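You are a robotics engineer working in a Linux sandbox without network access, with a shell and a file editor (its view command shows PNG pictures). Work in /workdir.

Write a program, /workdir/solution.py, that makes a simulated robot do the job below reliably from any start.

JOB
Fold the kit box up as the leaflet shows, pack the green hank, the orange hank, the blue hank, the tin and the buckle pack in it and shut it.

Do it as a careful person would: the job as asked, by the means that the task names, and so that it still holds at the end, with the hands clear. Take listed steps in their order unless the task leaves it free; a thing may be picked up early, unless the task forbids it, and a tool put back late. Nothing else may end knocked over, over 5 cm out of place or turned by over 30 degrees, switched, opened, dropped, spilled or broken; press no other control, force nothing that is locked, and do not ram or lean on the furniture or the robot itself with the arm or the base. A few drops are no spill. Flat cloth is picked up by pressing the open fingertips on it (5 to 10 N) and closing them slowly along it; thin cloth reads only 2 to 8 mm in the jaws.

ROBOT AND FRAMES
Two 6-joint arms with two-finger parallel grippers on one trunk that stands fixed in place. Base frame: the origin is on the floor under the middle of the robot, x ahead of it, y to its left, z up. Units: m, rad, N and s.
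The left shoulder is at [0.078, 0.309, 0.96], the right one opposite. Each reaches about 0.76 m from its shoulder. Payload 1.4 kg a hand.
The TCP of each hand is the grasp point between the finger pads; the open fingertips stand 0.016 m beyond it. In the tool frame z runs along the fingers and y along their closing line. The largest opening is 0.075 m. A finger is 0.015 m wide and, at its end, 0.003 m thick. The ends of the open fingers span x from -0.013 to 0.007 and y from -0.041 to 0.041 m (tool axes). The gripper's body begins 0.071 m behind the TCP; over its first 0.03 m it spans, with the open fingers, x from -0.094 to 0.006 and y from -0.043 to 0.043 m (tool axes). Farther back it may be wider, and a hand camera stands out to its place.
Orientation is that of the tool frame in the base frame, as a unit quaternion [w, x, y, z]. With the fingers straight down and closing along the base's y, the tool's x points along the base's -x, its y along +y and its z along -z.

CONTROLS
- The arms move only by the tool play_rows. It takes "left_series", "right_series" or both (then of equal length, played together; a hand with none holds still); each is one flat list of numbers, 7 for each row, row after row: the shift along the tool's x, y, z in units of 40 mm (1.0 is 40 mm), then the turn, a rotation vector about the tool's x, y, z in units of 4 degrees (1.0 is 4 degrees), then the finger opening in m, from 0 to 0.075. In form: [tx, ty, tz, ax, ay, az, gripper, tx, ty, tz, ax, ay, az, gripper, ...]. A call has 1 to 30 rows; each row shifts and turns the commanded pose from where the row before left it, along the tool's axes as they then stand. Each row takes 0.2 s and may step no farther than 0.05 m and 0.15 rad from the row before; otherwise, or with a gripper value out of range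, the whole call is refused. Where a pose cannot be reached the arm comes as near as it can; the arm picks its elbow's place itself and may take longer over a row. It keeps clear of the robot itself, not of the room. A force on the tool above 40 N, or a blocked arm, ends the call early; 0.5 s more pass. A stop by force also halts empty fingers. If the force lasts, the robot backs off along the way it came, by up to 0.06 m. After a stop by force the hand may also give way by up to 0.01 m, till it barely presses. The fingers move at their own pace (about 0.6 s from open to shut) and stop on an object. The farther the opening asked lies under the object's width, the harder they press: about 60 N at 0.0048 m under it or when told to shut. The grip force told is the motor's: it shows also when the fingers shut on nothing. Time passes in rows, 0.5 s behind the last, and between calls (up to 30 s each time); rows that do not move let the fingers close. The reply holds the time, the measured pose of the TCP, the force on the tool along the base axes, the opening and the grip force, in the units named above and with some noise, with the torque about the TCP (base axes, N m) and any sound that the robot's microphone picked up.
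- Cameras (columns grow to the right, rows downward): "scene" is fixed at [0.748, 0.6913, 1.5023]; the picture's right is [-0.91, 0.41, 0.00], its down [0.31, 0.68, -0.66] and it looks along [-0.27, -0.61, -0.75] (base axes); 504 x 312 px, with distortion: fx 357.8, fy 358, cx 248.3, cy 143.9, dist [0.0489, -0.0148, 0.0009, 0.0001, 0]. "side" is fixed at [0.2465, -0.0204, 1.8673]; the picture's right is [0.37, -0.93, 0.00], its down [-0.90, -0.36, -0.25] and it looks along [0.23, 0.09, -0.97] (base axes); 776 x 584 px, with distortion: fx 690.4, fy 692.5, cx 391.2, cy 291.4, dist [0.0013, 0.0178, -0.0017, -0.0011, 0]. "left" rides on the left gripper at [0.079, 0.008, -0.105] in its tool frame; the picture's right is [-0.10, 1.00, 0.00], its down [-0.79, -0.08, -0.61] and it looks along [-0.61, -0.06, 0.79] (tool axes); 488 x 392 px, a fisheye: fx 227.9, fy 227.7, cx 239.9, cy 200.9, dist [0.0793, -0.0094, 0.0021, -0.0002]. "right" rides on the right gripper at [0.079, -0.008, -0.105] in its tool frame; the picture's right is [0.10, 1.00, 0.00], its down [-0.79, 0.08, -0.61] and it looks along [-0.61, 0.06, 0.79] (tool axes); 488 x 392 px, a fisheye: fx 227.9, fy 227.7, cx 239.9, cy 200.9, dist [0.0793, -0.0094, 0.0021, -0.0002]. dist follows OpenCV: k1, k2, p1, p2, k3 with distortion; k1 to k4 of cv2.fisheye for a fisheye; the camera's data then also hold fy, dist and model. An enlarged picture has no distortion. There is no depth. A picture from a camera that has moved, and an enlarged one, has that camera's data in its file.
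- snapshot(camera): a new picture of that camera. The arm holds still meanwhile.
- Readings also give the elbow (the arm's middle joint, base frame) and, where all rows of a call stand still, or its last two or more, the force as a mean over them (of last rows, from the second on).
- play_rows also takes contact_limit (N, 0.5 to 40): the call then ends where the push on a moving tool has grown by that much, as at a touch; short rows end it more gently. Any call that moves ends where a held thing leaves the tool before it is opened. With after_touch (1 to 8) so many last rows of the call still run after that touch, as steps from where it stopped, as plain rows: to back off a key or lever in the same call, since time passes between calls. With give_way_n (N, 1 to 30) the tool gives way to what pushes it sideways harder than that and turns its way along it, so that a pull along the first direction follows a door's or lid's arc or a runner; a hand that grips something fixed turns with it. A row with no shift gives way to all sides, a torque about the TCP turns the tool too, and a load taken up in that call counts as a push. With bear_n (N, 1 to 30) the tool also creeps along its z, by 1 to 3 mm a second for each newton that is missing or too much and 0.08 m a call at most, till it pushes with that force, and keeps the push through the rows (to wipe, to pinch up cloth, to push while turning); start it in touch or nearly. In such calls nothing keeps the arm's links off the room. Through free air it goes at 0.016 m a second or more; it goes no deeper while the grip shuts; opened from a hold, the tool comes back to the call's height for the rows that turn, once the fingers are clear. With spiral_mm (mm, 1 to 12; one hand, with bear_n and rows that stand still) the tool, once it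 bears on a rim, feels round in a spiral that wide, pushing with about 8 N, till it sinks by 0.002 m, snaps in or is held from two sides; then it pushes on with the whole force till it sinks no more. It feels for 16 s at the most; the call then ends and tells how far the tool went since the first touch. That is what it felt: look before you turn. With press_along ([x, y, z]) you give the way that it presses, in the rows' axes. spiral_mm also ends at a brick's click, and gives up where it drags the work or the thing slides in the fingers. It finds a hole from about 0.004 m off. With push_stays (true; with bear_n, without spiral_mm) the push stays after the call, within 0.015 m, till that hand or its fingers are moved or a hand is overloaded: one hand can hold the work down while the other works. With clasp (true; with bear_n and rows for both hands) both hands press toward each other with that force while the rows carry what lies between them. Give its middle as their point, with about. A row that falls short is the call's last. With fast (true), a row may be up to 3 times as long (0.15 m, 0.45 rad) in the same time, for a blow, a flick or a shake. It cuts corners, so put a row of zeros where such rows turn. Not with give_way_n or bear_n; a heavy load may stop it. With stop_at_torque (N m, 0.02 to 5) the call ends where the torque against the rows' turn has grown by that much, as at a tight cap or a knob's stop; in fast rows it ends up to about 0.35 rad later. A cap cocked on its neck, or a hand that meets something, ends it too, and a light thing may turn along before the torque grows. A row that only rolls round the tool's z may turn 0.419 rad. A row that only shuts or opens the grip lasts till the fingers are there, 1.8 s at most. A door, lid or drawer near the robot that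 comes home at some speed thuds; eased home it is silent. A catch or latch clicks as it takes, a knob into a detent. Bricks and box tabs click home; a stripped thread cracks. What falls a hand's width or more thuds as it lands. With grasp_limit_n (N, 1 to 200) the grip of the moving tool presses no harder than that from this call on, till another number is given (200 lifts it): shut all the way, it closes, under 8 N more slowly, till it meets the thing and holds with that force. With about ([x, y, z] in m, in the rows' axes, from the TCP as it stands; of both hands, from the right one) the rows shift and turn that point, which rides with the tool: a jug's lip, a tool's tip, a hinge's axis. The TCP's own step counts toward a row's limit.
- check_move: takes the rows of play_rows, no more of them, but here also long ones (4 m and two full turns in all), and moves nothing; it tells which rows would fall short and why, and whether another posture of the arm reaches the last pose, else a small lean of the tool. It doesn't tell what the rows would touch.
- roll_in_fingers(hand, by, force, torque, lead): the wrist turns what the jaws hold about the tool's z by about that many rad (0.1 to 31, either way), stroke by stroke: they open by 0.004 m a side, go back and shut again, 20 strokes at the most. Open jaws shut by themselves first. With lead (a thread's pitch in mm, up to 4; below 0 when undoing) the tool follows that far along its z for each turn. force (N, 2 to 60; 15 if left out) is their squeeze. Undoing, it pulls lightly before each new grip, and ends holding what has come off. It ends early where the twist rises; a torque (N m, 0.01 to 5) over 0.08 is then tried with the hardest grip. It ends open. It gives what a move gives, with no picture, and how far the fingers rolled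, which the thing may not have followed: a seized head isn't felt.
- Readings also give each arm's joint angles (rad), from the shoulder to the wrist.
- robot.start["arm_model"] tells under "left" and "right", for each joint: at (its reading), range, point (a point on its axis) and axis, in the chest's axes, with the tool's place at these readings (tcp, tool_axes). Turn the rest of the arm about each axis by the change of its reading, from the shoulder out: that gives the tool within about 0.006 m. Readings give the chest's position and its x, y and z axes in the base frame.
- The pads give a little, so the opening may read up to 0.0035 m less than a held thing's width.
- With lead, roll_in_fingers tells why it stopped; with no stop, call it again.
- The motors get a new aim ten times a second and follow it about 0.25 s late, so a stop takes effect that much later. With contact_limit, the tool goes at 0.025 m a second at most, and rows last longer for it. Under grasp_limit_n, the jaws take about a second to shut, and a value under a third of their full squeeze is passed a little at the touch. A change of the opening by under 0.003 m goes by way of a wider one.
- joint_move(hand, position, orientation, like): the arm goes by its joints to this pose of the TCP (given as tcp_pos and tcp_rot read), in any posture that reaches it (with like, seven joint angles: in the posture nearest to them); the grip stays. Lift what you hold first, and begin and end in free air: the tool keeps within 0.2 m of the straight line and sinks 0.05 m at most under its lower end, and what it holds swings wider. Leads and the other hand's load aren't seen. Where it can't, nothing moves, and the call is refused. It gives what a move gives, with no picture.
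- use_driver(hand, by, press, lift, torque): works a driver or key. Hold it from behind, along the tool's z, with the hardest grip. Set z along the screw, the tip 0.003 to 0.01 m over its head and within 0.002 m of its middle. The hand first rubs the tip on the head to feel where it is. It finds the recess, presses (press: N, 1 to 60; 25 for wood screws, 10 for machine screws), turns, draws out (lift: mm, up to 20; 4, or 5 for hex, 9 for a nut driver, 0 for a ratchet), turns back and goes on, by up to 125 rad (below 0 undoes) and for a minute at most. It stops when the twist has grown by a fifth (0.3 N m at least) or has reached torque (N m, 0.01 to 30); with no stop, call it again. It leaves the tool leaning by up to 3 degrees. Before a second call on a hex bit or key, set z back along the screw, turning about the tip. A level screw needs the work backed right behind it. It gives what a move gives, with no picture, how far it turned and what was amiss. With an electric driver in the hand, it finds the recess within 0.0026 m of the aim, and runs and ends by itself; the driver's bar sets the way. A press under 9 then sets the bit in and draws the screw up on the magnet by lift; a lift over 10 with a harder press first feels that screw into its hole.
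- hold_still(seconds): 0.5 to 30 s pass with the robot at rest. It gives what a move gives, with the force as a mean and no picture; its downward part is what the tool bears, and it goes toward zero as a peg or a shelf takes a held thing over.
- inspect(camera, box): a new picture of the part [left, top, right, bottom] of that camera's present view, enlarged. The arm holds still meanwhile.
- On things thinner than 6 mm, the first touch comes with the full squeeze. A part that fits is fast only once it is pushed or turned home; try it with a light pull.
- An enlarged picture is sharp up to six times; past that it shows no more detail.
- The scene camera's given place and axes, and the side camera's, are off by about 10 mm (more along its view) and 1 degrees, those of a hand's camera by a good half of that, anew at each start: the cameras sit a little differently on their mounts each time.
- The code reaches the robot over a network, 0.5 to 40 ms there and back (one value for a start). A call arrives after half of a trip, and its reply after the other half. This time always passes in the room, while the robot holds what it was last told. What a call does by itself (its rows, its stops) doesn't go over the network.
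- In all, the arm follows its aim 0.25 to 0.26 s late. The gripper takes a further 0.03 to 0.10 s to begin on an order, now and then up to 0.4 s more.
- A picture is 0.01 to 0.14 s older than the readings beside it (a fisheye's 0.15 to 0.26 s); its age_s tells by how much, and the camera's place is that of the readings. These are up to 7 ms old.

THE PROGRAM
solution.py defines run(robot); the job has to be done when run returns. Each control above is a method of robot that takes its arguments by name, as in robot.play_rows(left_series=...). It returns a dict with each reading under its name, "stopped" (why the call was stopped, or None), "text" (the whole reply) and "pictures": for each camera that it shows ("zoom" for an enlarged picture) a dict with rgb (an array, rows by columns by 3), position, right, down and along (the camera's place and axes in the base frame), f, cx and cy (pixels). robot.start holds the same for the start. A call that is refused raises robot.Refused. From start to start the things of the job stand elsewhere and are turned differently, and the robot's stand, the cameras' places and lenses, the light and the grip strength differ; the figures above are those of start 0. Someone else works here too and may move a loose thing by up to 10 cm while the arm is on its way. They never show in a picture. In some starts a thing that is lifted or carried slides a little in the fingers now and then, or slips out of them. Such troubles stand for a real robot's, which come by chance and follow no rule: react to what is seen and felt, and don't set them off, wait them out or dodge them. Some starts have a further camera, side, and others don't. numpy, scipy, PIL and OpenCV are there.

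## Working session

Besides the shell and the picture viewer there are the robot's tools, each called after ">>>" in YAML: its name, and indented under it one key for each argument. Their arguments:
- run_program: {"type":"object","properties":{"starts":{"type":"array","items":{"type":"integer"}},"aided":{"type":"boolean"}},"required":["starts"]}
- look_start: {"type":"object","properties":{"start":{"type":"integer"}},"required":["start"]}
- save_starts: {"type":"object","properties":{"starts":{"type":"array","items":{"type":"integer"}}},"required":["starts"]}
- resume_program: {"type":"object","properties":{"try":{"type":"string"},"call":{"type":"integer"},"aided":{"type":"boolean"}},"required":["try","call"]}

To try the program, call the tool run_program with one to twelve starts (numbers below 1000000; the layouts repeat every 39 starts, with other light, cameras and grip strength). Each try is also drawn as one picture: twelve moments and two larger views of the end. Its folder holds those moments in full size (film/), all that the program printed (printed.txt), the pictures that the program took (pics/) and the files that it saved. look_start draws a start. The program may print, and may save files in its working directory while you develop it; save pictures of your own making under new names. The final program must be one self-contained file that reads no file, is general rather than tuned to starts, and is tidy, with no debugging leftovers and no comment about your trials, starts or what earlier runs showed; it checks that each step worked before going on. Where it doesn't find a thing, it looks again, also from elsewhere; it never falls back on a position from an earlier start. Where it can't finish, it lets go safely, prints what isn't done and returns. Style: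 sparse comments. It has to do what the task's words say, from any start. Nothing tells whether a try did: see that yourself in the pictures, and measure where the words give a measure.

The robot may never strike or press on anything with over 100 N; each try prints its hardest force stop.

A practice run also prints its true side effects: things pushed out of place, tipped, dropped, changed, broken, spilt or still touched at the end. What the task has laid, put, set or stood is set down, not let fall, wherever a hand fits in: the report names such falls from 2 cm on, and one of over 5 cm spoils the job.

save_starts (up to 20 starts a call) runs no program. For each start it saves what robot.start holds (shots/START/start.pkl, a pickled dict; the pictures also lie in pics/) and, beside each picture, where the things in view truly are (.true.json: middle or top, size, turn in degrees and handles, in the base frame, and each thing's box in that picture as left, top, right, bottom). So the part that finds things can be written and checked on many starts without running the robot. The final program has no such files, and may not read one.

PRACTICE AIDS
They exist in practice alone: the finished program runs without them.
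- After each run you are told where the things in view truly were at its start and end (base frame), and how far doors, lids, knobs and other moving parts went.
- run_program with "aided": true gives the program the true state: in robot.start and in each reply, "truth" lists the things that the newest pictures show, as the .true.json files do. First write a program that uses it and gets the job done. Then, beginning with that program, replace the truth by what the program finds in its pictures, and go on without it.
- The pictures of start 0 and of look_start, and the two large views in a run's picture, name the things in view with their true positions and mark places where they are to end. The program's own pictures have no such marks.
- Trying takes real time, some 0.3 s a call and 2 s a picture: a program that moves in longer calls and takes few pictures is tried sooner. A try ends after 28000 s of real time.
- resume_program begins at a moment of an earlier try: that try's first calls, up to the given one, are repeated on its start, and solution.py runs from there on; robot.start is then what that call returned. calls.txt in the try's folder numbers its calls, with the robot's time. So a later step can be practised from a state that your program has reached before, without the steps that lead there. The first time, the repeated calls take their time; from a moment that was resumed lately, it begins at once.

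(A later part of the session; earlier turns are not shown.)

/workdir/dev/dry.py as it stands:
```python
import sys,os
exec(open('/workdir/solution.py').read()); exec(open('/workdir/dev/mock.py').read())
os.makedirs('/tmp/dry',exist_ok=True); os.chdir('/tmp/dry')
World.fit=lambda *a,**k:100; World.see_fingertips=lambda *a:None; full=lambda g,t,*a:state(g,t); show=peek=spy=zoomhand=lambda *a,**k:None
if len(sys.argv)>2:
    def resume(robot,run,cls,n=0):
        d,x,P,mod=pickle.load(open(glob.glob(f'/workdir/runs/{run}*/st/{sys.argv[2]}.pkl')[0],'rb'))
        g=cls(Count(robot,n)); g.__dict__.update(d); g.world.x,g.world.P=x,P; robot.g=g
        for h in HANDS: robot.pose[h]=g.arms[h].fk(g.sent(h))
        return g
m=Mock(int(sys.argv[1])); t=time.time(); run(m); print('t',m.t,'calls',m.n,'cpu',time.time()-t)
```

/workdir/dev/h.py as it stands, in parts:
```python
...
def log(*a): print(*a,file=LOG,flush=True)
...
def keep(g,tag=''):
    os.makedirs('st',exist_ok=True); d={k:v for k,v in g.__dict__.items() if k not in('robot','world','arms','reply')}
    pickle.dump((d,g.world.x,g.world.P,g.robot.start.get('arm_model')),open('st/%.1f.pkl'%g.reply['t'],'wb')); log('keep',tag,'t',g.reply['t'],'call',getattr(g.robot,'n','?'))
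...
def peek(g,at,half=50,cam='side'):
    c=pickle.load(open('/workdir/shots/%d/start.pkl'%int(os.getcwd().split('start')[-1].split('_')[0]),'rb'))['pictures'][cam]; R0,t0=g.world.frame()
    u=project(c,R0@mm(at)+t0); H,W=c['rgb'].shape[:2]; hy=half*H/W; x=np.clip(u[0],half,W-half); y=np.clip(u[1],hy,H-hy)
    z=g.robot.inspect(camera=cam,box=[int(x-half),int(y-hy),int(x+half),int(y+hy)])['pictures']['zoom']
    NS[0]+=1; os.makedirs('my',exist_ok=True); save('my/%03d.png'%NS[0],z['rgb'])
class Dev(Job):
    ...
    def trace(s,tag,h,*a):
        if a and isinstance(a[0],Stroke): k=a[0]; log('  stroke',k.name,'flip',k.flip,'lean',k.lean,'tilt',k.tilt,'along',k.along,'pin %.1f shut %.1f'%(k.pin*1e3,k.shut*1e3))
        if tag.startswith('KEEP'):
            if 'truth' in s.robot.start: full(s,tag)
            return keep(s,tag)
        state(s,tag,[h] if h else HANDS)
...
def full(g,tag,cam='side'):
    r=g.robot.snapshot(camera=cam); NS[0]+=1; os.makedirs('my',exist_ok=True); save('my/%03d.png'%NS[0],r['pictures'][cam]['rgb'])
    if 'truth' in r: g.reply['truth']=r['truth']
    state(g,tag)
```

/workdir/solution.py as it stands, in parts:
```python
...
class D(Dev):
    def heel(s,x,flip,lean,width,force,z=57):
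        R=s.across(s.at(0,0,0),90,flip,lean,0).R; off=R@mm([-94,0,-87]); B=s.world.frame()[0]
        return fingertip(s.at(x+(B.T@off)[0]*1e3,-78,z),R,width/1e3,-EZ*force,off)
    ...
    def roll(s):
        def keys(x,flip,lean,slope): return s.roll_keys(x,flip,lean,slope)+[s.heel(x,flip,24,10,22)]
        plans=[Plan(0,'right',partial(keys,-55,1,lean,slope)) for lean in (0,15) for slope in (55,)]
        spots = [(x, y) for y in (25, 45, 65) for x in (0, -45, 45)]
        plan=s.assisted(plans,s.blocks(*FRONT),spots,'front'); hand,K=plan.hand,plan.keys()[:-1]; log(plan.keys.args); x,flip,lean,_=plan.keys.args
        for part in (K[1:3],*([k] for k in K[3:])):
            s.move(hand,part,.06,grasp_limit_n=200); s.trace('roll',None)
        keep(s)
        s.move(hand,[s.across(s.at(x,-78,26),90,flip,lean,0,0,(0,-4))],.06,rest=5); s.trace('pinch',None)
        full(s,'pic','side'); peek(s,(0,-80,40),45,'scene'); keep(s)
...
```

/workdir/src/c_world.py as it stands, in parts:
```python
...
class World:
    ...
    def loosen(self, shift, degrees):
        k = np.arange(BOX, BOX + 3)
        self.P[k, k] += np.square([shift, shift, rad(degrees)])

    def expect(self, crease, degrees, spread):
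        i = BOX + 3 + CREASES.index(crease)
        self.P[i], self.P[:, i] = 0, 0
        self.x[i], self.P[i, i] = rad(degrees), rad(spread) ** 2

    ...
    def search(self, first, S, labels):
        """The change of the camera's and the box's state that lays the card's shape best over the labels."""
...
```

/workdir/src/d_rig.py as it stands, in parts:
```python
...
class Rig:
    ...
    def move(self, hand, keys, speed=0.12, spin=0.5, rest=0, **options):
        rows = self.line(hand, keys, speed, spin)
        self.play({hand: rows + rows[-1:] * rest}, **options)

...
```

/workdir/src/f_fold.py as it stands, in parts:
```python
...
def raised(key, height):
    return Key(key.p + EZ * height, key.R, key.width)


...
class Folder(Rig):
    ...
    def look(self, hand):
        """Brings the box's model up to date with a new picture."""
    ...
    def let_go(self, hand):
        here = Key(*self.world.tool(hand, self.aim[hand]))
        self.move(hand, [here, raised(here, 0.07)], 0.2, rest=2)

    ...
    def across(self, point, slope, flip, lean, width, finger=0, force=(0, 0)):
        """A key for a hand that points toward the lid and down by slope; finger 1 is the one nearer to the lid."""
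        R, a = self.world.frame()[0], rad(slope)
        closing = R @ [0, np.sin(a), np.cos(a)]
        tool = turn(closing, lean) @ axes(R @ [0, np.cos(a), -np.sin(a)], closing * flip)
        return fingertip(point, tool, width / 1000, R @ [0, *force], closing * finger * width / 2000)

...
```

```bash
cd /workdir; python3 dev/cl.py 081; cat src/c_world.py
```

```text
/workdir/runs/081_start10
from /workdir/runs/080_start10/st/332.1.pkl 332.2
 look 1 right 0.70 {F=39 T=9 I=54 Ls=79 Lfe=98 Lbe=102 Rs=81 Rfe=98 Rbe=99} [417 -29 1]
(-55, 1, 15, 55)
337 roll L tip -5 47 -2 miss 5 -3 5 F 2 -1 18 w 0.0 g 11 R tip -55 -109 75 miss 0 -0 -4 F -4 -3 -0 w 50.5 g 0 {I=46 T=9 Lfe=97 Rbe=98 Lbe=98 F=67 Rs=81 Ls=79} @431,-0.038,0,0
338 roll L tip -5 47 -2 miss 5 -3 5 F 2 0 18 w 0.0 g 11 R tip -53 -77 68 miss -2 -3 -4 F -5 -2 2 w 56.5 g 0 {I=55 T=11 F=82} @431,-0.038,0,0
339 roll L tip -5 47 -2 miss 5 -3 5 F 2 1 19 w 0.0 g 11 R tip -52 -69 57 miss -3 -5 -3 F 1 -1 2 w 56.5 g 0 {T=14 I=66 F=84} @431,-0.038,0,0
341 roll L tip -5 47 -2 miss 5 -3 5 F 1 -0 18 w 0.0 g 11 R tip -52 -68 46 miss -3 -4 -0 F -2 -2 4 w 54.4 g 1 {Lfe=100 T=16 I=81 F=86} @431,-0.038,0,0
341 roll L tip -5 47 -2 miss 5 -3 5 F 2 -1 18 w 0.0 g 11 R tip -52 -64 45 miss -3 -8 -10 F -6 -2 11 w 43.1 g 6 {Lfe=108 I=83 F=92 Ls=82} @431,-0.038,0,0
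342 roll L tip -5 47 -2 miss 5 -3 5 F 2 -2 18 w 0.0 g 11 R tip -53 -69 52 miss -2 -6 -22 F -5 -5 15 w 26.9 g 16 {T=10 I=91} @431,-0.037,0,0
344 pinch L tip -5 47 -2 miss 5 -3 5 F 2 -0 18 w 0.0 g 11 R tip -52 -75 61 miss -3 -3 -35 F -1 -4 16 w 0.3 g 41 {T=15 Lfe=104 I=69} @431,-0.037,0,0
344 pic L tip -5 47 -2 miss 5 -3 5 F 2 -0 18 w 0.0 g 11 R tip -52 -75 61 miss -3 -3 -35 F -1 -4 16 w 0.3 g 41 {} @431,-0.037,0,0


ARM_ERRORS = 22
BOX = 2 * ARM_ERRORS
APEXES = np.array([[0.0057, -0.0395, TIP], [0.0057, 0.0395, TIP]])


def placed(view, position, A):
    return {**view, "position": position, "right": A[:, 0], "down": A[:, 1], "along": A[:, 2]}


def sample(image, pixels):
    pixels = pixels.astype(np.float32)
    return cv2.remap(image, pixels[..., 0], pixels[..., 1], cv2.INTER_LINEAR)


def balanced(view):
    """The picture in units of the table's white."""
    image = view["rgb"].astype(np.float32)
    light = image.sum(2) + 1
    pale = (np.ptp(image, axis=2) < 0.073 * light) & (light > np.percentile(light, 70))
    return image / (np.median(image[pale], 0) if pale.sum() > 50 else np.float32(200))


def card_map(image):
    """1 where a balanced picture shows card, -1 where it shows the table, and 0 elsewhere."""
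    r, g, b = np.moveaxis(cv2.GaussianBlur(image, (0, 0), 0.8), 2, 0)
    light = (r + g + b) / 3 + 1e-3
    warm, hue = (r - b) / light, (g - b) / (r - b + 1e-6)
    card = (warm > 0.28) & (warm < 0.95) & (hue > 0.3) & (hue < 0.72) & (light > 0.1)
    return card.astype(np.float32) - ((abs(warm) < 0.16) & (light > 0.42))


def uncovered(camera, centres, radii):
    """The pixels that none of these spheres hides."""
    mask = np.ones(camera["rgb"].shape[:2], np.uint8)
    circle = np.exp(2j * np.pi * np.arange(12) / 12)
    for centre, radius in zip(centres, radii):
        ray = unit(centre - camera["position"])
        if ray @ camera["along"] > 0.1:
            side = unit(np.cross(ray, camera["down"]))
            ring = centre + radius * (np.outer(circle.real, side) + np.outer(circle.imag, np.cross(ray, side)))
            cv2.fillPoly(mask, [project(camera, ring).clip(-9999, 9999).astype(np.int32)], 0)
    return mask


def shadow(camera, places):
    """The pixels that the card covers, at half size."""
    mask = np.zeros((np.array(camera["rgb"].shape[:2]) + 1) // 2, np.uint8)
    rings = [RINGS[name] @ R.T + t for name, (R, t) in places.items()]
    pixels = (project(camera, np.vstack(rings)) * 8).clip(-99999, 99999).astype(np.int32)
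    for ring in np.split(pixels, np.cumsum([len(ring) for ring in rings[:-1]])):
        cv2.fillPoly(mask, [ring], 1, shift=4)
    return mask


def find_fingertips(view):
    """Where the open fingers end in their own camera's picture, or None."""
    expected = project(placed(view, view["mount"], view["axes"]), APEXES)
    light, found = view["rgb"].astype(np.float32).max(2), []
    for x, y in expected.astype(int):
        patch = cv2.resize(light[y - 30:y + 45, x - 30:x + 31], None, fx=4, fy=4, interpolation=cv2.INTER_CUBIC)
        level = (np.percentile(patch[-60:], 20) + np.percentile(patch[:120], 30)) / 2
        labels = cv2.connectedComponents((patch < level).astype(np.uint8))[1]
        low = labels[-8:][labels[-8:] > 0]
        if not len(low):
            return None
        rows, columns = np.nonzero(labels == np.bincount(low).argmax())
        top = rows.min()
        if top < 8 or np.ptp(columns[rows < top + 16]) > 48:
            return None
        found.append([(columns[rows < top + 8].mean() + 0.5) / 4 + x - 30.5, top / 4 + y - 30.5])
    split = np.diff(found - expected, axis=0)[0]
    return np.array(found) if abs(split[0]) < 18 and abs(split[1]) < 4.5 else None


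class World:
    """A Kalman filter over both arms' errors, the box's place and its crease angles.

    An arm's errors are its joints' offsets and sag, its foot's shift and tilt, and its camera's shift and tilt.
    """

    def __init__(self, arms):
        self.arms = arms
        arm = [0.01, 0.012, 0.012, 0.04, 0.04, 0.04, *rad([0.08, 0.1, 0.4, 0.7]), *[0.0015] * 3, 0.008, 0.014, 0.004,
               0.004, 0.004, 0.006, *[0.011] * 3]
        self.P = np.diag(np.square(arm * 2 + [0.01, 0.01, 0.03] + [1e-3] * len(CREASES)))
        self.x = np.zeros(len(self.P))

    def errors(self, hand):
        return self.x[HANDS.index(hand) * ARM_ERRORS:][:ARM_ERRORS]

    def weight_moments(self, hand, q):
        p, R, P, A = self.arms[hand].fk(q, True)
        centres = np.array([(P[1] + P[2]) / 2, (P[2] + P[3]) / 2, P[4], P[5], p + R @ [-0.04, 0, -0.09]])
        weights = np.array([13.7, 9.8, 4.4, 3.9, 6.9])
        levers = np.array([weights[j - 1:] @ (centres[j - 1:] - P[j]) for j in (1, 2, 3, 4)])
        return A[1:5, 1] * levers[:, 0] - A[1:5, 0] * levers[:, 1]

    def tool(self, hand, q, slopes=False):
        """The tool's true pose at these joint readings, and how it moves with the arm's errors."""
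        arm, e, moments = self.arms[hand], self.errors(hand), self.weight_moments(hand, q)
        p, R, J = arm.jacobian(q + e[:6] + np.r_[0, e[6:10] * moments, 0])
        E, foot = expm(e[13:16]), arm.points[0]
        p, R = foot + E @ (p - foot) + e[10:13], E @ R
        if not slopes:
            return p, R
        stand = np.eye(6)
        stand[:3, 3:] = -skew(p - foot)
        return p, R, np.hstack([J, J[:, 1:5] * moments, stand])

    def readings(self, hand, p, R, q):
        """The joint readings, near q, at which the tool truly has this pose."""
        limits = self.arms[hand].limits
        for _ in range(30):
            a, B, J = self.tool(hand, q, True)
            miss = np.r_[p - a, 0.2 * logm(R @ B.T)]
            if norm(miss) < 1e-4:
                break
            J = J[:, :6] * np.repeat([1, 0.2], 3)[:, None]
            step = J.T @ np.linalg.solve(J @ J.T + 1e-4 * np.eye(6), miss)
            q = np.clip(q + step * min(1, 0.5 / abs(step).max()), limits[:, 0] + 0.02, limits[:, 1] - 0.02)
        if norm(miss) > 0.008:
            raise Trouble(f"the {hand} hand cannot reach its aim")
        return q

    def camera(self, view):
        """A hand picture's camera at its true place, and how that place moves with the state."""
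        e, k = self.errors(view["hand"]), HANDS.index(view["hand"]) * ARM_ERRORS
        p, R, J = self.tool(view["hand"], view["q"], True)
        position = p + R @ (view["mount"] + e[16:19])
        J[:3] -= skew(position - p) @ J[3:]
        H = np.zeros((6, len(self.x)))
        H[:, k:k + 16], H[:3, k + 16:k + 19], H[3:, k + 19:k + 22] = J, R, R
        return placed(view, position, R @ expm(e[19:22]) @ view["axes"]), H

    def place(self):
        return self.x[BOX:BOX + 3].copy()

    def put(self, place, shift, degrees):
        k = slice(BOX, BOX + 3)
        self.x[k], self.P[k], self.P[:, k] = place, 0, 0
        self.loosen(shift, degrees)

    def frame(self, box=None):
        box = self.x[BOX:] if box is None else box
        return expm(EZ * box[2]), np.array([box[0], box[1], TABLE])

    def angles(self, box=None):
        return dict(zip(CREASES, deg((self.x[BOX:] if box is None else box)[3:])))

    def places(self, box=None):
        return fold(self.angles(box), *self.frame(box))

    def loosen(self, shift, degrees):
        k = np.arange(BOX, BOX + 3)
        self.P[k, k] += np.square([shift, shift, rad(degrees)])

    def expect(self, crease, degrees, spread):
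        i = BOX + 3 + CREASES.index(crease)
        self.P[i], self.P[:, i] = 0, 0
        self.x[i], self.P[i, i] = rad(degrees), rad(spread) ** 2

    def unsettle(self, crease, degrees):
        i = BOX + 3 + CREASES.index(crease)
        self.P[i, i] += rad(degrees) ** 2

    def see_fingertips(self, view):
        found = find_fingertips(view)
        if found is None:
            return

        def expected(e):
            return project(placed(view, view["mount"] + e[:3], expm(e[3:]) @ view["axes"]), APEXES).ravel()

        k, before = HANDS.index(view["hand"]) * ARM_ERRORS + 16, self.x.copy()
        for _ in range(3):
            e, H = self.x[k:k + 6], np.zeros((4, len(self.x)))
            H[:, k:k + 6] = np.array([(expected(e + d) - expected(e)) / 1e-5 for d in np.eye(6) * 1e-5]).T
            gain = self.P @ H.T @ np.linalg.inv(H @ self.P @ H.T + np.eye(4) * 0.16)
            self.x = before + gain @ (found.ravel() - expected(e) + H @ (self.x - before))
        self.P -= gain @ H @ self.P

    def silhouette(self, camera, box):
        """Points on the card's edges that stand against the table: place, direction, outward normal and panel."""
        places, eye, rows = self.places(box), camera["position"], []
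        for i, (name, (R, t)) in enumerate(places.items()):
            at, out, e = RIMS[name][:, :2], RIMS[name][:, 2:], R.T @ (eye - t)
            z = np.where((((e[:2] - at) * out).sum(1) > 0) == (e[2] > CARD / 2), 0, CARD)
            rows.append((np.c_[at, z] @ R.T + t, np.c_[-out[:, 1], out[:, 0], 0 * z] @ R.T,
                         np.c_[out, z / CARD - 0.5] @ R.T, np.full(len(z), i)))
        X, D, out, who = map(np.concatenate, zip(*rows))
        N = unit(np.cross(D, X - eye))
        N *= np.sign((N * out).sum(1))[:, None]
        pixels, size = project(camera, X), np.array(camera["rgb"].shape[1::-1])
        keep = ((pixels > 4) & (pixels < size - 5)).all(1) & (unit(X - eye) @ camera["along"] > 0.2)
        for beside in (0.003, 0.022):
            keep[keep] = cast(places, eye, (X + N * norm(X - eye, axis=1)[:, None] * beside)[keep])[0] < 0
        return X[keep], D[keep], N[keep], who[keep]

    def motion(self, X, who, box):
        """How points on the panels move with the box's place and creases."""
        places, M = self.places(box), np.zeros((len(X), 3, len(box)))
        M[:, 0, 0] = M[:, 1, 1] = 1
        M[:, :, 2] = np.cross(EZ, X - places["base"][1])
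        for i, name in enumerate(PANELS):
            own = who == i
            while name != "base" and own.any():
                panel = PANELS[name]
                R, t = places[panel.parent]
                M[own, :, 3 + CREASES.index(name)] = np.cross(R @ panel.axis, X[own] - R @ panel.pivot - t)
                name = panel.parent
        return M

    def linearised(self, camera, box):
        """The silhouette's pixels, their outward normals, and their shifts with the camera's and the box's state."""
        X, D, N, who = self.silhouette(camera, box)
        pixels = project(camera, X)
        G = np.stack([(project(camera, X + e) - pixels) / 1e-4 for e in np.eye(3) * 1e-4], 2)
        normal = unit(np.einsum("nij,nj->ni", G, D))[:, ::-1] * [1, -1]
        normal *= np.sign(np.einsum("ni,nij,nj->n", normal, G, N))[:, None]
        g = np.einsum("ni,nij->nj", normal, G)
        J = np.c_[-g, -np.cross(X - camera["position"], g), np.einsum("nj,njk->nk", g, self.motion(X, who, box))]
        return pixels, normal, J

    def varied(self, camera, d):
        A = expm(d[3:6]) @ np.c_[camera["right"], camera["down"], camera["along"]]
        return placed(camera, camera["position"] + d[:3], A), self.x[BOX:] + d[6:]

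    def search(self, first, S, labels):
        """The change of the camera's and the box's state that lays the card's shape best over the labels."""
        prior, spread = np.linalg.inv(S), np.sqrt(S.diagonal())

        def score(d):
            camera, box = self.varied(first, d)
            return cv2.sumElems(labels * shadow(camera, self.places(box)))[0] - 25 * np.sqrt(1 + d @ prior @ d)

        d = np.zeros(len(S))
        J = self.linearised(*self.varied(first, d))[2][:, :9]
        if len(J) < 10:
            return d
        root = np.linalg.cholesky(S[:9, :9])
        _, sizes, V = np.linalg.svd(J @ root / np.sqrt(len(J)), full_matrices=False)
        ways = [(size, np.r_[root @ v / size, d[9:]]) for size, v in zip(sizes, V)]
        creases = [(spread[i], np.eye(len(d))[i]) for i in range(9, len(d)) if spread[i] > rad(2)]
        best = score(d)
        for step in (16, 8, 4, 2):
            for _ in range(6):
                before = best
                moves = [[way * step * k for k in (-2, -1, 1, 2)] for size, way in ways if size > step / 8]
                moves += [[way * rad(step / 2) * k for k in range(-6, 7) if 0 < rad(step / 2) * abs(k) < 4 * size]
                          for size, way in creases]
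                for line in moves:
                    best, d = max([(best, d)] + [(score(d + move), d + move) for move in line], key=lambda e: e[0])
                if best < before + 5:
                    break
        return d

    def clash(self, view):
        """The share of the card, as it is believed to lie, in whose place a picture shows the table."""
        camera = self.camera(view)[0]
        labels = (card_map(balanced(view)) * uncovered(camera, *view["arm"]))[::2, ::2]
        labels = labels[shadow(camera, self.places()) > 0]
        return (labels < 0).sum() / max(500, (labels != 0).sum())

    def fit(self, view):
        """Fits the card to a hand picture; gives the share of its silhouette that matched."""
        image = balanced(view)
        brown, light = image[..., 0] - image[..., 2], image.mean(2)
        first, H = self.camera(view)
        clear = uncovered(first, *view["arm"])
        H = np.vstack([H, np.eye(len(self.x))[BOX:]])
        noise = np.diag(np.square([0.0006] * 3 + [0.0025] * 3 + [1e-5] * (len(H) - 6)))
        d = self.search(first, H @ self.P @ H.T + noise, (card_map(image) * clear)[::2, ::2])
        jump = np.r_[np.zeros(BOX), d[6:]] ** 2
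        P = self.P + np.diag(np.where(jump > 4 * self.P.diagonal(), jump, 0))
        S = H @ P @ H.T + noise
        prior = np.linalg.inv(S)
        for reach in (8, 6, 4, 3, 2, 2):
            pixels, normal, J = self.linearised(*self.varied(first, d))
            if len(J) < 25:
                return 0
            offset, found = find_edges(brown, light, pixels, normal, reach)
            seen = sample(clear * np.float32(1), pixels[None])[0] > 0.9
            step = np.zeros(len(d))
            for _ in range(4):
                miss = offset - J @ step
                weight = found * seen / (1 + (miss / (0.3 * reach)) ** 2) / (0.5 * reach) ** 2
                information = J.T @ (J * weight[:, None]) + prior
                step = np.linalg.solve(information, J.T @ (weight * offset) - prior @ d)
            d = d + step
        matched = (found & seen & (abs(miss) < 1)).sum()
        share = matched / max(50, (seen & (sample(light, pixels[None])[0] > 0.3)).sum())
        if share > 0.5:
            gain = P @ H.T @ prior
            self.x = self.x + gain @ d
            P -= gain @ (S - np.linalg.inv(information)) @ gain.T
            self.P = (P + P.T) / 2
        return share


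def find_edges(brown, light, pixels, normal, reach):
    """How far along each normal the card gives way to the table, and whether it does."""
    steps = np.arange(-reach - 4, reach + 4.01, 0.5)
    lines = pixels[:, None] + steps[None, :, None] * normal[:, None]
    B, L = cv2.GaussianBlur(sample(brown, lines), (9, 1), 1.6), sample(light, lines)
    before, after = B[:, 1:-15], B[:, 15:-1]
    drop = (B[:, 6:-10] - B[:, 10:-6]) * ((L[:, 15:-1] > 0.45) & (before > 0.1) & (after < 0.6 * before)) + 1e-6
    best = (drop * (1 - 0.3 * (steps[8:-8] / reach) ** 2)).argmax(1)
    k, i = best.clip(1, drop.shape[1] - 2), np.arange(len(best))
    a, b, c = drop[i, k - 1], drop[i, k], drop[i, k + 1]
    return steps[k + 8] + 0.5 * np.clip(0.5 * (a - c) / (a - 2 * b + c - 1e-9), -1, 1), (b > 0.04) & (best == k)
```

```bash
cd /workdir
cat > dev/sides.py <<'EOF'
import sys,re,glob,ast
for d in sorted(glob.glob('/workdir/runs/%s*'%sys.argv[1])):
    print(d); last=None
    for l in open(d+'/log.txt'):
        m=re.search(r"(\{.*\}) \[\(",l)
        if not m or l.startswith('  look'): continue
        a=ast.literal_eval(m.group(1)); k=lambda n:a.get(n,'.')
        row=[k(s+n) for s in('left ','right ') for n in('side','front ear','back ear')]
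        if row!=last and any(x!='.' for x in row): print(' ',*l.split()[:2],'L',*row[:3],'R',*row[3:],end=';')
        last=row
    print()
EOF
python3 dev/sides.py 078
```

```text
/workdir/runs/078_start1
  80 after L . . . R 14 . .;  86 gripped L . . . R 15 . .;  92 after L . . . R 22 . .;  110 over L . . . R 138 -6 -6;  113 after L . . . R 80 -1 -1;  131 over L . . . R 134 -1 -1;  133 after L . . . R 80 -1 -1;  140 gripped L . . . R . . -1;  146 after L 15 . . R 79 . -1;  151 stop L 15 . . R 79 -1 .;  161 gripped L 16 . . R . . -1;  167 after L 29 . . R 79 . -1;  184 over L 148 -32 -31 R 79 . -1;  186 after L 85 -13 -13 R 79 . -1;  203 over L 161 -78 -78 R 79 . -1;  205 after L 96 -44 -44 R 79 . -1;  216 twist L 86 -44 . R . . -1;  219 twisted L 84 -44 . R . . -1;  229 ear L 82 -140 -44 R . . -1;  231 ear L 96 -82 . R . . -1;  238 twist L . . . R 73 78 -1;  241 twisted L . . . R 74 38 -1;  258 ear L . . . R 102 172 -1;  260 ear L . . . R 80 98 -1;  272 twist L 83 -81 -35 R . 98 .;  275 twisted L 86 -81 -35 R . 98 .;  285 ear L 83 -81 -140 R . 98 .;  288 ear L 96 -81 -82 R . 98 .;  295 twist L . -81 . R 71 98 78;  297 twisted L . -81 . R 72 98 40;  313 ear L 96 -81 . R 92 98 172;  315 ear L . -81 . R 80 98 97;  330 pinched L 96 -81 -81 R . 98 97;
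/workdir/runs/078_start10
  62 stop L . . . R 15 . .;  73 gripped L . . . R 16 . .;  80 after L . . . R 29 . .;  124 over L . . . R 138 -5 -5;  126 after L . . . R 80 -1 -1;  132 gripped L . . . R 80 . .;  139 after L 17 . . R 80 . .;  147 slid L . . . R 90 -1 -1;  149 placed L . . . R 80 -1 -1;  156 gripped L 18 . . R 80 . .;  162 after L 25 . . R 80 . .;  178 over L 145 -19 -19 R . . -1;  181 after L 84 -5 -5 R 80 . -1;  197 over L 153 -45 -46 R . . -1;  199 after L 90 -20 -20 R 80 . -1;  206 twist L 86 71 -20 R . . -1;  209 twisted L 83 34 -20 R . . -1;  219 ear L 89 172 -20 R . . -1;  222 ear L 90 97 -20 R . . -1;  229 twist L . . -20 R 78 69 -1;  231 twisted L . . -20 R 76 34 -1;  247 ear L . . -20 R 96 172 -1;  249 ear L . . -20 R 80 98 -1;  261 twist L 87 97 72 R . 98 .;  264 twisted L 88 97 35 R . 98 .;  274 ear L 81 97 172 R 80 98 .;  276 ear L 79 97 98 R . 98 .;  284 twist L . 97 . R 76 98 88;  287 twisted L . 97 . R 78 98 45;  303 ear L 79 97 . R 92 98 172;  305 ear L . 97 . R 81 98 98;  319 pinched L 79 97 98 R 81 . 98;  323 lift L . 97 98 R 81 98 98;  326 lifted L 79 . 98 R 81 98 98;
/workdir/runs/078_start24
  106 after L . . . R 8 . .;  118 after L . . . R 24 . .;  134 over L . . . R 144 -23 -23;  136 after L . . . R 84 -8 -8;  147 slid L . . . R 89 -8 -8;  150 placed L . . . R 84 -8 -8;  156 gripped L . . . R 84 . .;  162 after L 11 . . R 83 . .;  174 after L 17 . . R 83 . .;  181 gripped L 18 . . R 83 . .;  183 stop L 25 . . R 83 . .;  204 over L 148 -33 -33 R 83 . -8;  207 after L 86 -14 -14 R 83 . -8;  215 twist L 85 71 -14 R 83 . -8;  218 twisted L 84 35 -14 R 83 . -8;  229 ear L 89 172 -14 R 83 . -8;  231 ear L 86 96 -14 R 83 . -8;  238 twist L . . -14 R 74 80 -8;  240 twisted L . . -14 R 74 40 -8;  252 ear L 86 . -14 R 80 172 -8;  254 ear L . . -14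 R 80 97 -8;  266 twist L 86 96 72 R . 97 .;  268 twisted L 86 96 35 R . 97 .;  284 ear L 86 96 172 R 80 97 .;  286 ear L 84 96 98 R . 97 .;  294 twist L . 96 . R 78 97 78;  296 twisted L . 96 . R 77 97 38;  312 ear L 84 96 . R 92 97 172;  314 ear L 84 96 . R 84 97 98;  328 pinched L 84 96 98 R 84 . 98;  332 lift L 84 96 98 R . 97 98;  335 lifted L 84 96 98 R 84 . 98;
/workdir/runs/078_start36
  74 stop L 16 . . R . . .;  79 after L 10 . . R . . .;  84 gripped L 14 . . R . . .;  90 after L 24 . . R . . .;  106 over L 138 -5 -5 R . . .;  108 after L 80 -1 -1 R . . .;  125 over L 141 -10 -10 R . . .;  127 after L 84 -1 . R . . .;  133 gripped L 84 . . R . . .;  135 stop L 84 . . R 19 . .;  145 gripped L 83 . . R 19 . .;  151 after L 83 . . R 26 . .;  179 over L 83 . . R 143 -14 -14;  181 after L 83 . . R 83 -1 .;  197 over L 83 . . R 156 -57 -57;  199 after L 83 . . R 92 -26 -26;  207 twist L 73 83 . R . . -26;  209 twisted L 75 41 . R . . -26;  220 ear L 95 172 . R . . -26;  222 ear L 83 98 . R . . -26;  230 twist L . . . R 92 61 -26;  233 twisted L . . . R 88 30 -26;  244 ear L . . . R 90 82 -26;  246 ear L . . . R 92 44 -26;  257 twist L 80 98 74 R . 44 .;  259 twisted L 79 98 38 R . 44 .;  275 ear L 61 98 100 R . 44 .;  278 ear L 76 98 57 R 90 44 .;  285 twist L . 98 . R 82 44 -26;  305 ear L 76 98 . R 82 44 -16;  307 ear L 76 97 . R 86 44 -16;  321 pinched L 76 97 56 R 86 44 .;  325 lift L 76 97 56 R 74 82 .;  328 lifted L 76 97 56 R 74 61 .;
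```

```bash
cd /workdir; ls runs/078_start24/st | tr '\n' ' '; grep -a keep runs/078_start24/log.txt | tail -2; python3 - <<'EOF'
s=open('solution.py').read()
a=s.index("        s.move(hand,[s.across(s.at(x,-78,26)")
s=s[:a]+'''        s.move(hand,[s.across(s.at(x,-78,24),88,flip,lean,0,0,(0,-3))],.06,rest=5); s.trace('pinch',None); keep(s)
        s.move(hand,[s.heel(x,flip,26,0,0,62)],.06,.3,rest=3,grasp_limit_n=7); s.trace('heel',None)
        for f in (10,20,27):
            s.move(hand,[s.heel(x,flip,26,0,f)],.06,.3,rest=3); s.trace('press',None)
        peek(s,(0,-80,40),45,'scene'); keep(s)
def run(robot):
    g=resume(robot,'078_start24',D,182)
    try: g.roll()
    except Trouble as e: log(e)
'''
open('solution.py','w').write(s)
EOF
python3 dev/dry.py 24 334.9 2>&1 | tail -5 | cut -c1-220
```

```text
136.2.pkl 16.4.pkl 206.8.pkl 230.8.pkl 253.9.pkl 286.2.pkl 314.0.pkl 335.1.pkl 76.7.pkl keep KEEP ear t 314.0 call 172
keep KEEP lifted t 335.1 call 182
  File "<string>", line 29, in run
  File "/workdir/dev/dry.py", line 7, in resume
    d,x,P,mod=pickle.load(open(glob.glob(f'/workdir/runs/{run}*/st/{sys.argv[2]}.pkl')[0],'rb'))
                               ~~~~~~~~~~~~~~~~~~~~~~~~~~~~~~~~~~~~~~~~~~~~~~~~~~~~~~~^^^
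IndexError: list index out of range
```

```bash
cd /workdir; python3 dev/dry.py 24 335.1 2>&1 | tail -7 | cut -c1-220
```

```text
keep  t 10.4 call 191
13 heel L tip -1 32 3 | miss -0 -0 -0 | F 0 0 0 | w 75.0 g 0 R tip -55 -78 25 | miss -0 0 0 | F 0 0 0 | w 0.0 g 0 
15 press L tip -1 32 3 | miss -0 -0 -0 | F 0 0 0 | w 75.0 g 0 R tip -55 -78 20 | miss 0 -0 -0 | F 0 0 0 | w 0.0 g 0 
16 press L tip -1 32 3 | miss -0 -0 -0 | F 0 0 0 | w 75.0 g 0 R tip -55 -78 20 | miss 0 -0 -0 | F 0 0 0 | w 0.0 g 0 
18 press L tip -1 32 3 | miss -0 -0 -0 | F 0 0 0 | w 75.0 g 0 R tip -55 -78 20 | miss 0 -0 -0 | F 0 0 0 | w 0.0 g 0 
keep  t 17.6 call 195
t 17.6 calls 12 cpu 0.15520572662353516
```

>>> resume_program:
  try: "078_start24"
  call: 182
  aided: true

```text
start 24: the program ran to its end; ended at 355 s after 14 calls; force stops 1, the hardest at 40 N; side effects: kit is still touched; kit front is still touched; kit inner is still touched; kit roll is still touched; picture: runs/082_start24/film.png
truly, at the start (base frame, m): kit box middle [0.303, -0.057, 0.741], turned -21.0 degrees; green hank middle [0.255, -0.397, 0.75], turned -1.0 degrees; kit box inside top [0.304, -0.055, 0.743], turned -21.0 degrees; orange hank middle [0.346, -0.339, 0.75], turned 85.0 degrees; blue hank middle [0.271, 0.329, 0.75], turned -105.0 degrees; tin middle [0.428, -0.459, 0.749], turned -76.0 degrees; buckle pack middle [0.53, 0.323, 0.749], turned 40.0 degrees; kit box left back ear middle [0.223, 0.09, 0.741], turned to 0.0 degrees (shut 90.0, open 0.0); kit box back wall middle [0.343, 0.044, 0.741], turned to -0.0 degrees (shut 90.0, open 0.0); kit box left side middle [0.184, -0.01, 0.741], turned to 0.0 degrees (shut 90.0, open 0.0); kit box inner wall middle [0.242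, -0.213, 0.741], turned to -0.0 degrees (shut 90.0, open 0.0); kit box wall top middle [0.253, -0.185, 0.741], turned to -0.0 degrees (shut 90.0, open 0.0); kit box right front ear middle [0.383, -0.204, 0.741], turned to -0.0 degrees (shut 90.0, open 0.0); kit box front wall middle [0.264, -0.157, 0.741], turned to -0.0 degrees (shut 90.0, open 0.0); kit box left lid wing middle [0.272, 0.186, 0.741], turned to 0.0 degrees (shut 90.0, open 0.0); kit box lid middle [0.381, 0.14, 0.741], turned to 0.0 degrees (shut 90.0, open 0.0)
truly, at the end (base frame, m): kit box middle [0.404, -0.052, 0.741], turned 1.0 degrees; green hank middle [0.255, -0.397, 0.75], turned -1.0 degrees; kit box inside top [0.404, -0.05, 0.743], turned 1.0 degrees; orange hank middle [0.346, -0.339, 0.75], turned 85.0 degrees; blue hank middle [0.271, 0.329, 0.75], turned -105.0 degrees; tin middle [0.428, -0.459, 0.749], turned -76.0 degrees; buckle pack middle [0.53, 0.323, 0.749], turned 40.0 degrees; kit box left front ear middle [0.333, -0.132, 0.769], turned to 89.6 degrees (shut 90.0, open 0.0); kit box inner wall middle [0.406, -0.127, 0.769], turned to 99.0 degrees (shut 90.0, open 0.0); kit box wall top middle [0.406, -0.13, 0.795], turned to 81.4 degrees (shut 90.0, open 0.0); kit box front wall middle [0.406, -0.133, 0.768], turned to 89.6 degrees (shut 90.0, open 0.0); kit box back wall middle [0.401, 0.056, 0.741], turned to 0.1 degrees (shut 90.0, open 0.0); kit box left back ear middle [0.329, 0.021, 0.769], turned to 97.7 degrees (shut 90.0, open 0.0); kit box right back ear middle [0.475, 0.024, 0.769], turned to 98.3 degrees (shut 90.0, open 0.0); kit box left side middle [0.302, -0.054, 0.768], turned to 88.8 degrees (shut 90.0, open 0.0); kit box right side middle [0.506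, -0.049, 0.768], turned to 88.8 degrees (shut 90.0, open 0.0)
truly, parts that move: kit box left back ear turns from 90 (shut) to 0 (open) degrees: 0 at the start, -33.3 to 172 on the way, 97.7 at the end; kit box back wall turns from 90 (shut) to 0 (open) degrees: -0 at the start, -0.2 to 0.3 on the way, 0.1 at the end; kit box left side turns from 90 (shut) to 0 (open) degrees: 0 at the start, 0 to 148.3 on the way, 88.8 at the end; kit box inner wall turns from 90 (shut) to 0 (open) degrees: -0 at the start, -0 to 123.1 on the way, 99 at the end; kit box wall top turns from 90 (shut) to 0 (open) degrees: -0 at the start, -0 to 81.4 on the way, 81.4 at the end; kit box right front ear turns from 90 (shut) to 0 (open) degrees: -0 at the start, -22.6 to 172 on the way, 97.1 at the end; kit box front wall turns from 90 (shut) to 0 (open) degrees: -0 at the start, -1.1 to 91.2 on the way, 89.6 at the end; kit box left lid wing turns from 90 (shut) to 0 (open) degrees: 0 at the start, 0 to 0.1 on the way, 0.1 at the end
```

```bash
cd /workdir; python3 dev/cl.py 082
```

```text
/workdir/runs/082_start24
from /workdir/runs/078_start24/st/335.1.pkl 335.4
 look 1 right 0.73 {F=36 T=5 I=26 Ls=84 Lfe=96 Lbe=97 Rs=84 Rfe=98 Rbe=104} [412 -57 360]
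(-55, 1, 0, 55)
340 roll L tip -4 33 2 miss 2 -1 1 F -2 1 21 w 0.0 g 3 R tip -56 -127 73 miss 1 -2 2 F 2 -2 -2 w 49.8 g 0 {I=29 T=8 Lbe=98 Lfe=96 Rbe=98 F=62 Ls=84 Rs=84} @403,-0.051,1,0
341 roll L tip -4 33 2 miss 2 -1 1 F -2 0 21 w 0.0 g 3 R tip -57 -78 65 miss 2 -3 -1 F 0 -2 3 w 55.7 g 0 {T=12 I=39 F=91} @403,-0.051,1,0
342 roll L tip -4 33 2 miss 2 -1 1 F -1 0 21 w 0.0 g 3 R tip -57 -71 55 miss 2 -2 -1 F -1 -3 5 w 55.6 g 0 {Lfe=98 T=18 I=52} @403,-0.051,1,0
344 roll L tip -4 33 2 miss 2 -1 1 F -2 1 21 w 0.0 g 3 R tip -57 -70 45 miss 2 -2 1 F -4 -2 6 w 54.5 g 0 {Lfe=100 T=21 I=72} @403,-0.051,1,0
345 roll L tip -4 33 2 miss 2 -1 1 F -2 1 22 w 0.0 g 3 R tip -57 -74 26 miss 2 2 8 F -3 -1 6 w 41.8 g 1 {Lfe=90 I=116 Rs=86} @403,-0.051,1,0
346 roll L tip -4 33 2 miss 2 -1 1 F -2 0 22 w 0.0 g 3 R tip -56 -72 26 miss 1 -3 4 F -1 1 8 w 26.6 g 19 {I=119 T=26} @403,-0.051,1,0
348 pinch L tip -4 33 2 miss 2 -1 1 F -1 0 21 w 0.0 g 3 R tip -56 -79 24 miss 1 1 0 F -1 1 4 w 8.5 g 44 {I=123 T=56 Ls=87 Rs=88} @403,-0.051,1,0
351 heel L tip -3 32 2 miss 2 -1 1 F -1 0 20 w 0.0 g 3 R tip -56 -81 28 miss 1 3 -3 F -8 -3 2 w 9.8 g 7 {I=120} @404,-0.052,1,0
352 press L tip -3 32 2 miss 2 -1 1 F -2 1 20 w 0.0 g 4 R tip -57 -81 26 miss 2 3 -6 F -5 -1 14 w 9.8 g 7 {} @404,-0.052,1,0
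354 press L tip -3 32 2 miss 2 -1 1 F -1 0 21 w 0.0 g 3 R tip -56 -81 24 miss 1 3 -4 F -3 -2 23 w 9.6 g 5 {I=117 T=62} @404,-0.052,1,0
355 press L tip -3 32 2 miss 2 -1 1 F -1 2 20 w 0.0 g 4 R tip -58 -82 21 miss 3 4 -1 F 3 1 28 w 9.7 g 6 heard: click, click {I=99 T=81 Ls=89} @404,-0.052,1,0
```

```bash
cd /workdir; tail -2 runs/082_start24/calls.txt; python3 - <<'EOF'
s=open('solution.py').read()
a=s.index("def run(robot)")
s=s[:a]+'''def run(robot):
    s=resume(robot,'082_start24',D,196); hand,x,flip='right',-55,1
    s.move(hand,[s.heel(x,flip,26,16,27)],rest=4); s.trace('open',None)
    s.move(hand,[s.heel(x,flip,26,16,33),*[s.heel(x,flip,26,16,33)]*6,s.heel(x,flip,26,16,20)]); s.trace('33',None)
    s.move(hand,[s.heel(x,flip,26,30,0,60),raised(s.heel(x,flip,26,30,0,60),.06)],rest=2); s.trace('off',None)
    for name in (*FRONT, "left side", "right side", "left front ear", "right front ear"): s.world.expect(name, 89, 1.5)
    s.let_go('left'); s.world.loosen(.003,1); s.look('right'); s.look('left'); full(s,'KEEP'); keep(s)
'''
open('solution.py','w').write(s)
EOF
```

```text
195 355.4 s play_rows
196 355.4 s inspect
```

>>> resume_program:
  try: "082_start24"
  call: 196
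  aided: true

```text
start 24: the program ran to its end; ended at 365 s after 7 calls; force stops 0; side effects: none; picture: runs/083_start24/film.png
truly, at the start (base frame, m): kit box middle [0.303, -0.057, 0.741], turned -21.0 degrees; green hank middle [0.255, -0.397, 0.75], turned -1.0 degrees; kit box inside top [0.304, -0.055, 0.743], turned -21.0 degrees; orange hank middle [0.346, -0.339, 0.75], turned 85.0 degrees; blue hank middle [0.271, 0.329, 0.75], turned -105.0 degrees; tin middle [0.428, -0.459, 0.749], turned -76.0 degrees; buckle pack middle [0.53, 0.323, 0.749], turned 40.0 degrees; kit box left back ear middle [0.223, 0.09, 0.741], turned to 0.0 degrees (shut 90.0, open 0.0); kit box back wall middle [0.343, 0.044, 0.741], turned to -0.0 degrees (shut 90.0, open 0.0); kit box left side middle [0.184, -0.01, 0.741], turned to 0.0 degrees (shut 90.0, open 0.0); kit box inner wall middle [0.242, -0.213, 0.741], turned to -0.0 degrees (shut 90.0, open 0.0); kit box wall top middle [0.253, -0.185, 0.741], turned to -0.0 degrees (shut 90.0, open 0.0); kit box right front ear middle [0.383, -0.204, 0.741], turned to -0.0 degrees (shut 90.0, open 0.0); kit box front wall middle [0.264, -0.157, 0.741], turned to -0.0 degrees (shut 90.0, open 0.0); kit box left lid wing middle [0.272, 0.186, 0.741], turned to 0.0 degrees (shut 90.0, open 0.0); kit box lid middle [0.381, 0.14, 0.741], turned to 0.0 degrees (shut 90.0, open 0.0)
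truly, at the end (base frame, m): kit box middle [0.404, -0.052, 0.741], turned 1.0 degrees; green hank middle [0.255, -0.397, 0.75], turned -1.0 degrees; kit box inside top [0.404, -0.05, 0.743], turned 1.0 degrees; orange hank middle [0.346, -0.339, 0.75], turned 85.0 degrees; blue hank middle [0.271, 0.329, 0.75], turned -105.0 degrees; tin middle [0.428, -0.459, 0.749], turned -76.0 degrees; buckle pack middle [0.53, 0.323, 0.749], turned 40.0 degrees; kit box wall top middle [0.406, -0.13, 0.795], turned to 88.0 degrees (shut 90.0, open 0.0); kit box left front ear middle [0.333, -0.132, 0.768], turned to 89.6 degrees (shut 90.0, open 0.0); kit box inner wall middle [0.406, -0.126, 0.769], turned to 91.2 degrees (shut 90.0, open 0.0); kit box front wall middle [0.406, -0.134, 0.768], turned to 89.5 degrees (shut 90.0, open 0.0); kit box left back ear middle [0.329, 0.021, 0.768], turned to 97.7 degrees (shut 90.0, open 0.0); kit box right back ear middle [0.475, 0.024, 0.768], turned to 98.3 degrees (shut 90.0, open 0.0); kit box back wall middle [0.401, 0.056, 0.742], turned to 0.1 degrees (shut 90.0, open 0.0); kit box left side middle [0.302, -0.054, 0.768], turned to 89.2 degrees (shut 90.0, open 0.0); kit box right side middle [0.506, -0.049, 0.768], turned to 89.2 degrees (shut 90.0, open 0.0)
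truly, parts that move: kit box left back ear turns from 90 (shut) to 0 (open) degrees: 0 at the start, 0 to 97.8 on the way, 97.7 at the end; kit box back wall turns from 90 (shut) to 0 (open) degrees: -0 at the start, -0 to 0.1 on the way, 0.1 at the end; kit box left side turns from 90 (shut) to 0 (open) degrees: 0 at the start, 0 to 89.2 on the way, 89.2 at the end; kit box inner wall turns from 90 (shut) to 0 (open) degrees: -0 at the start, -0 to 123.1 on the way, 91.2 at the end; kit box wall top turns from 90 (shut) to 0 (open) degrees: -0 at the start, -0 to 88.3 on the way, 88 at the end; kit box right front ear turns from 90 (shut) to 0 (open) degrees: -0 at the start, -0 to 97.1 on the way, 97.1 at the end; kit box front wall turns from 90 (shut) to 0 (open) degrees: -0 at the start, -0 to 91.2 on the way, 89.5 at the end; kit box left lid wing turns from 90 (shut) to 0 (open) degrees: 0 at the start, 0 to 0 on the way, 0 at the end
```

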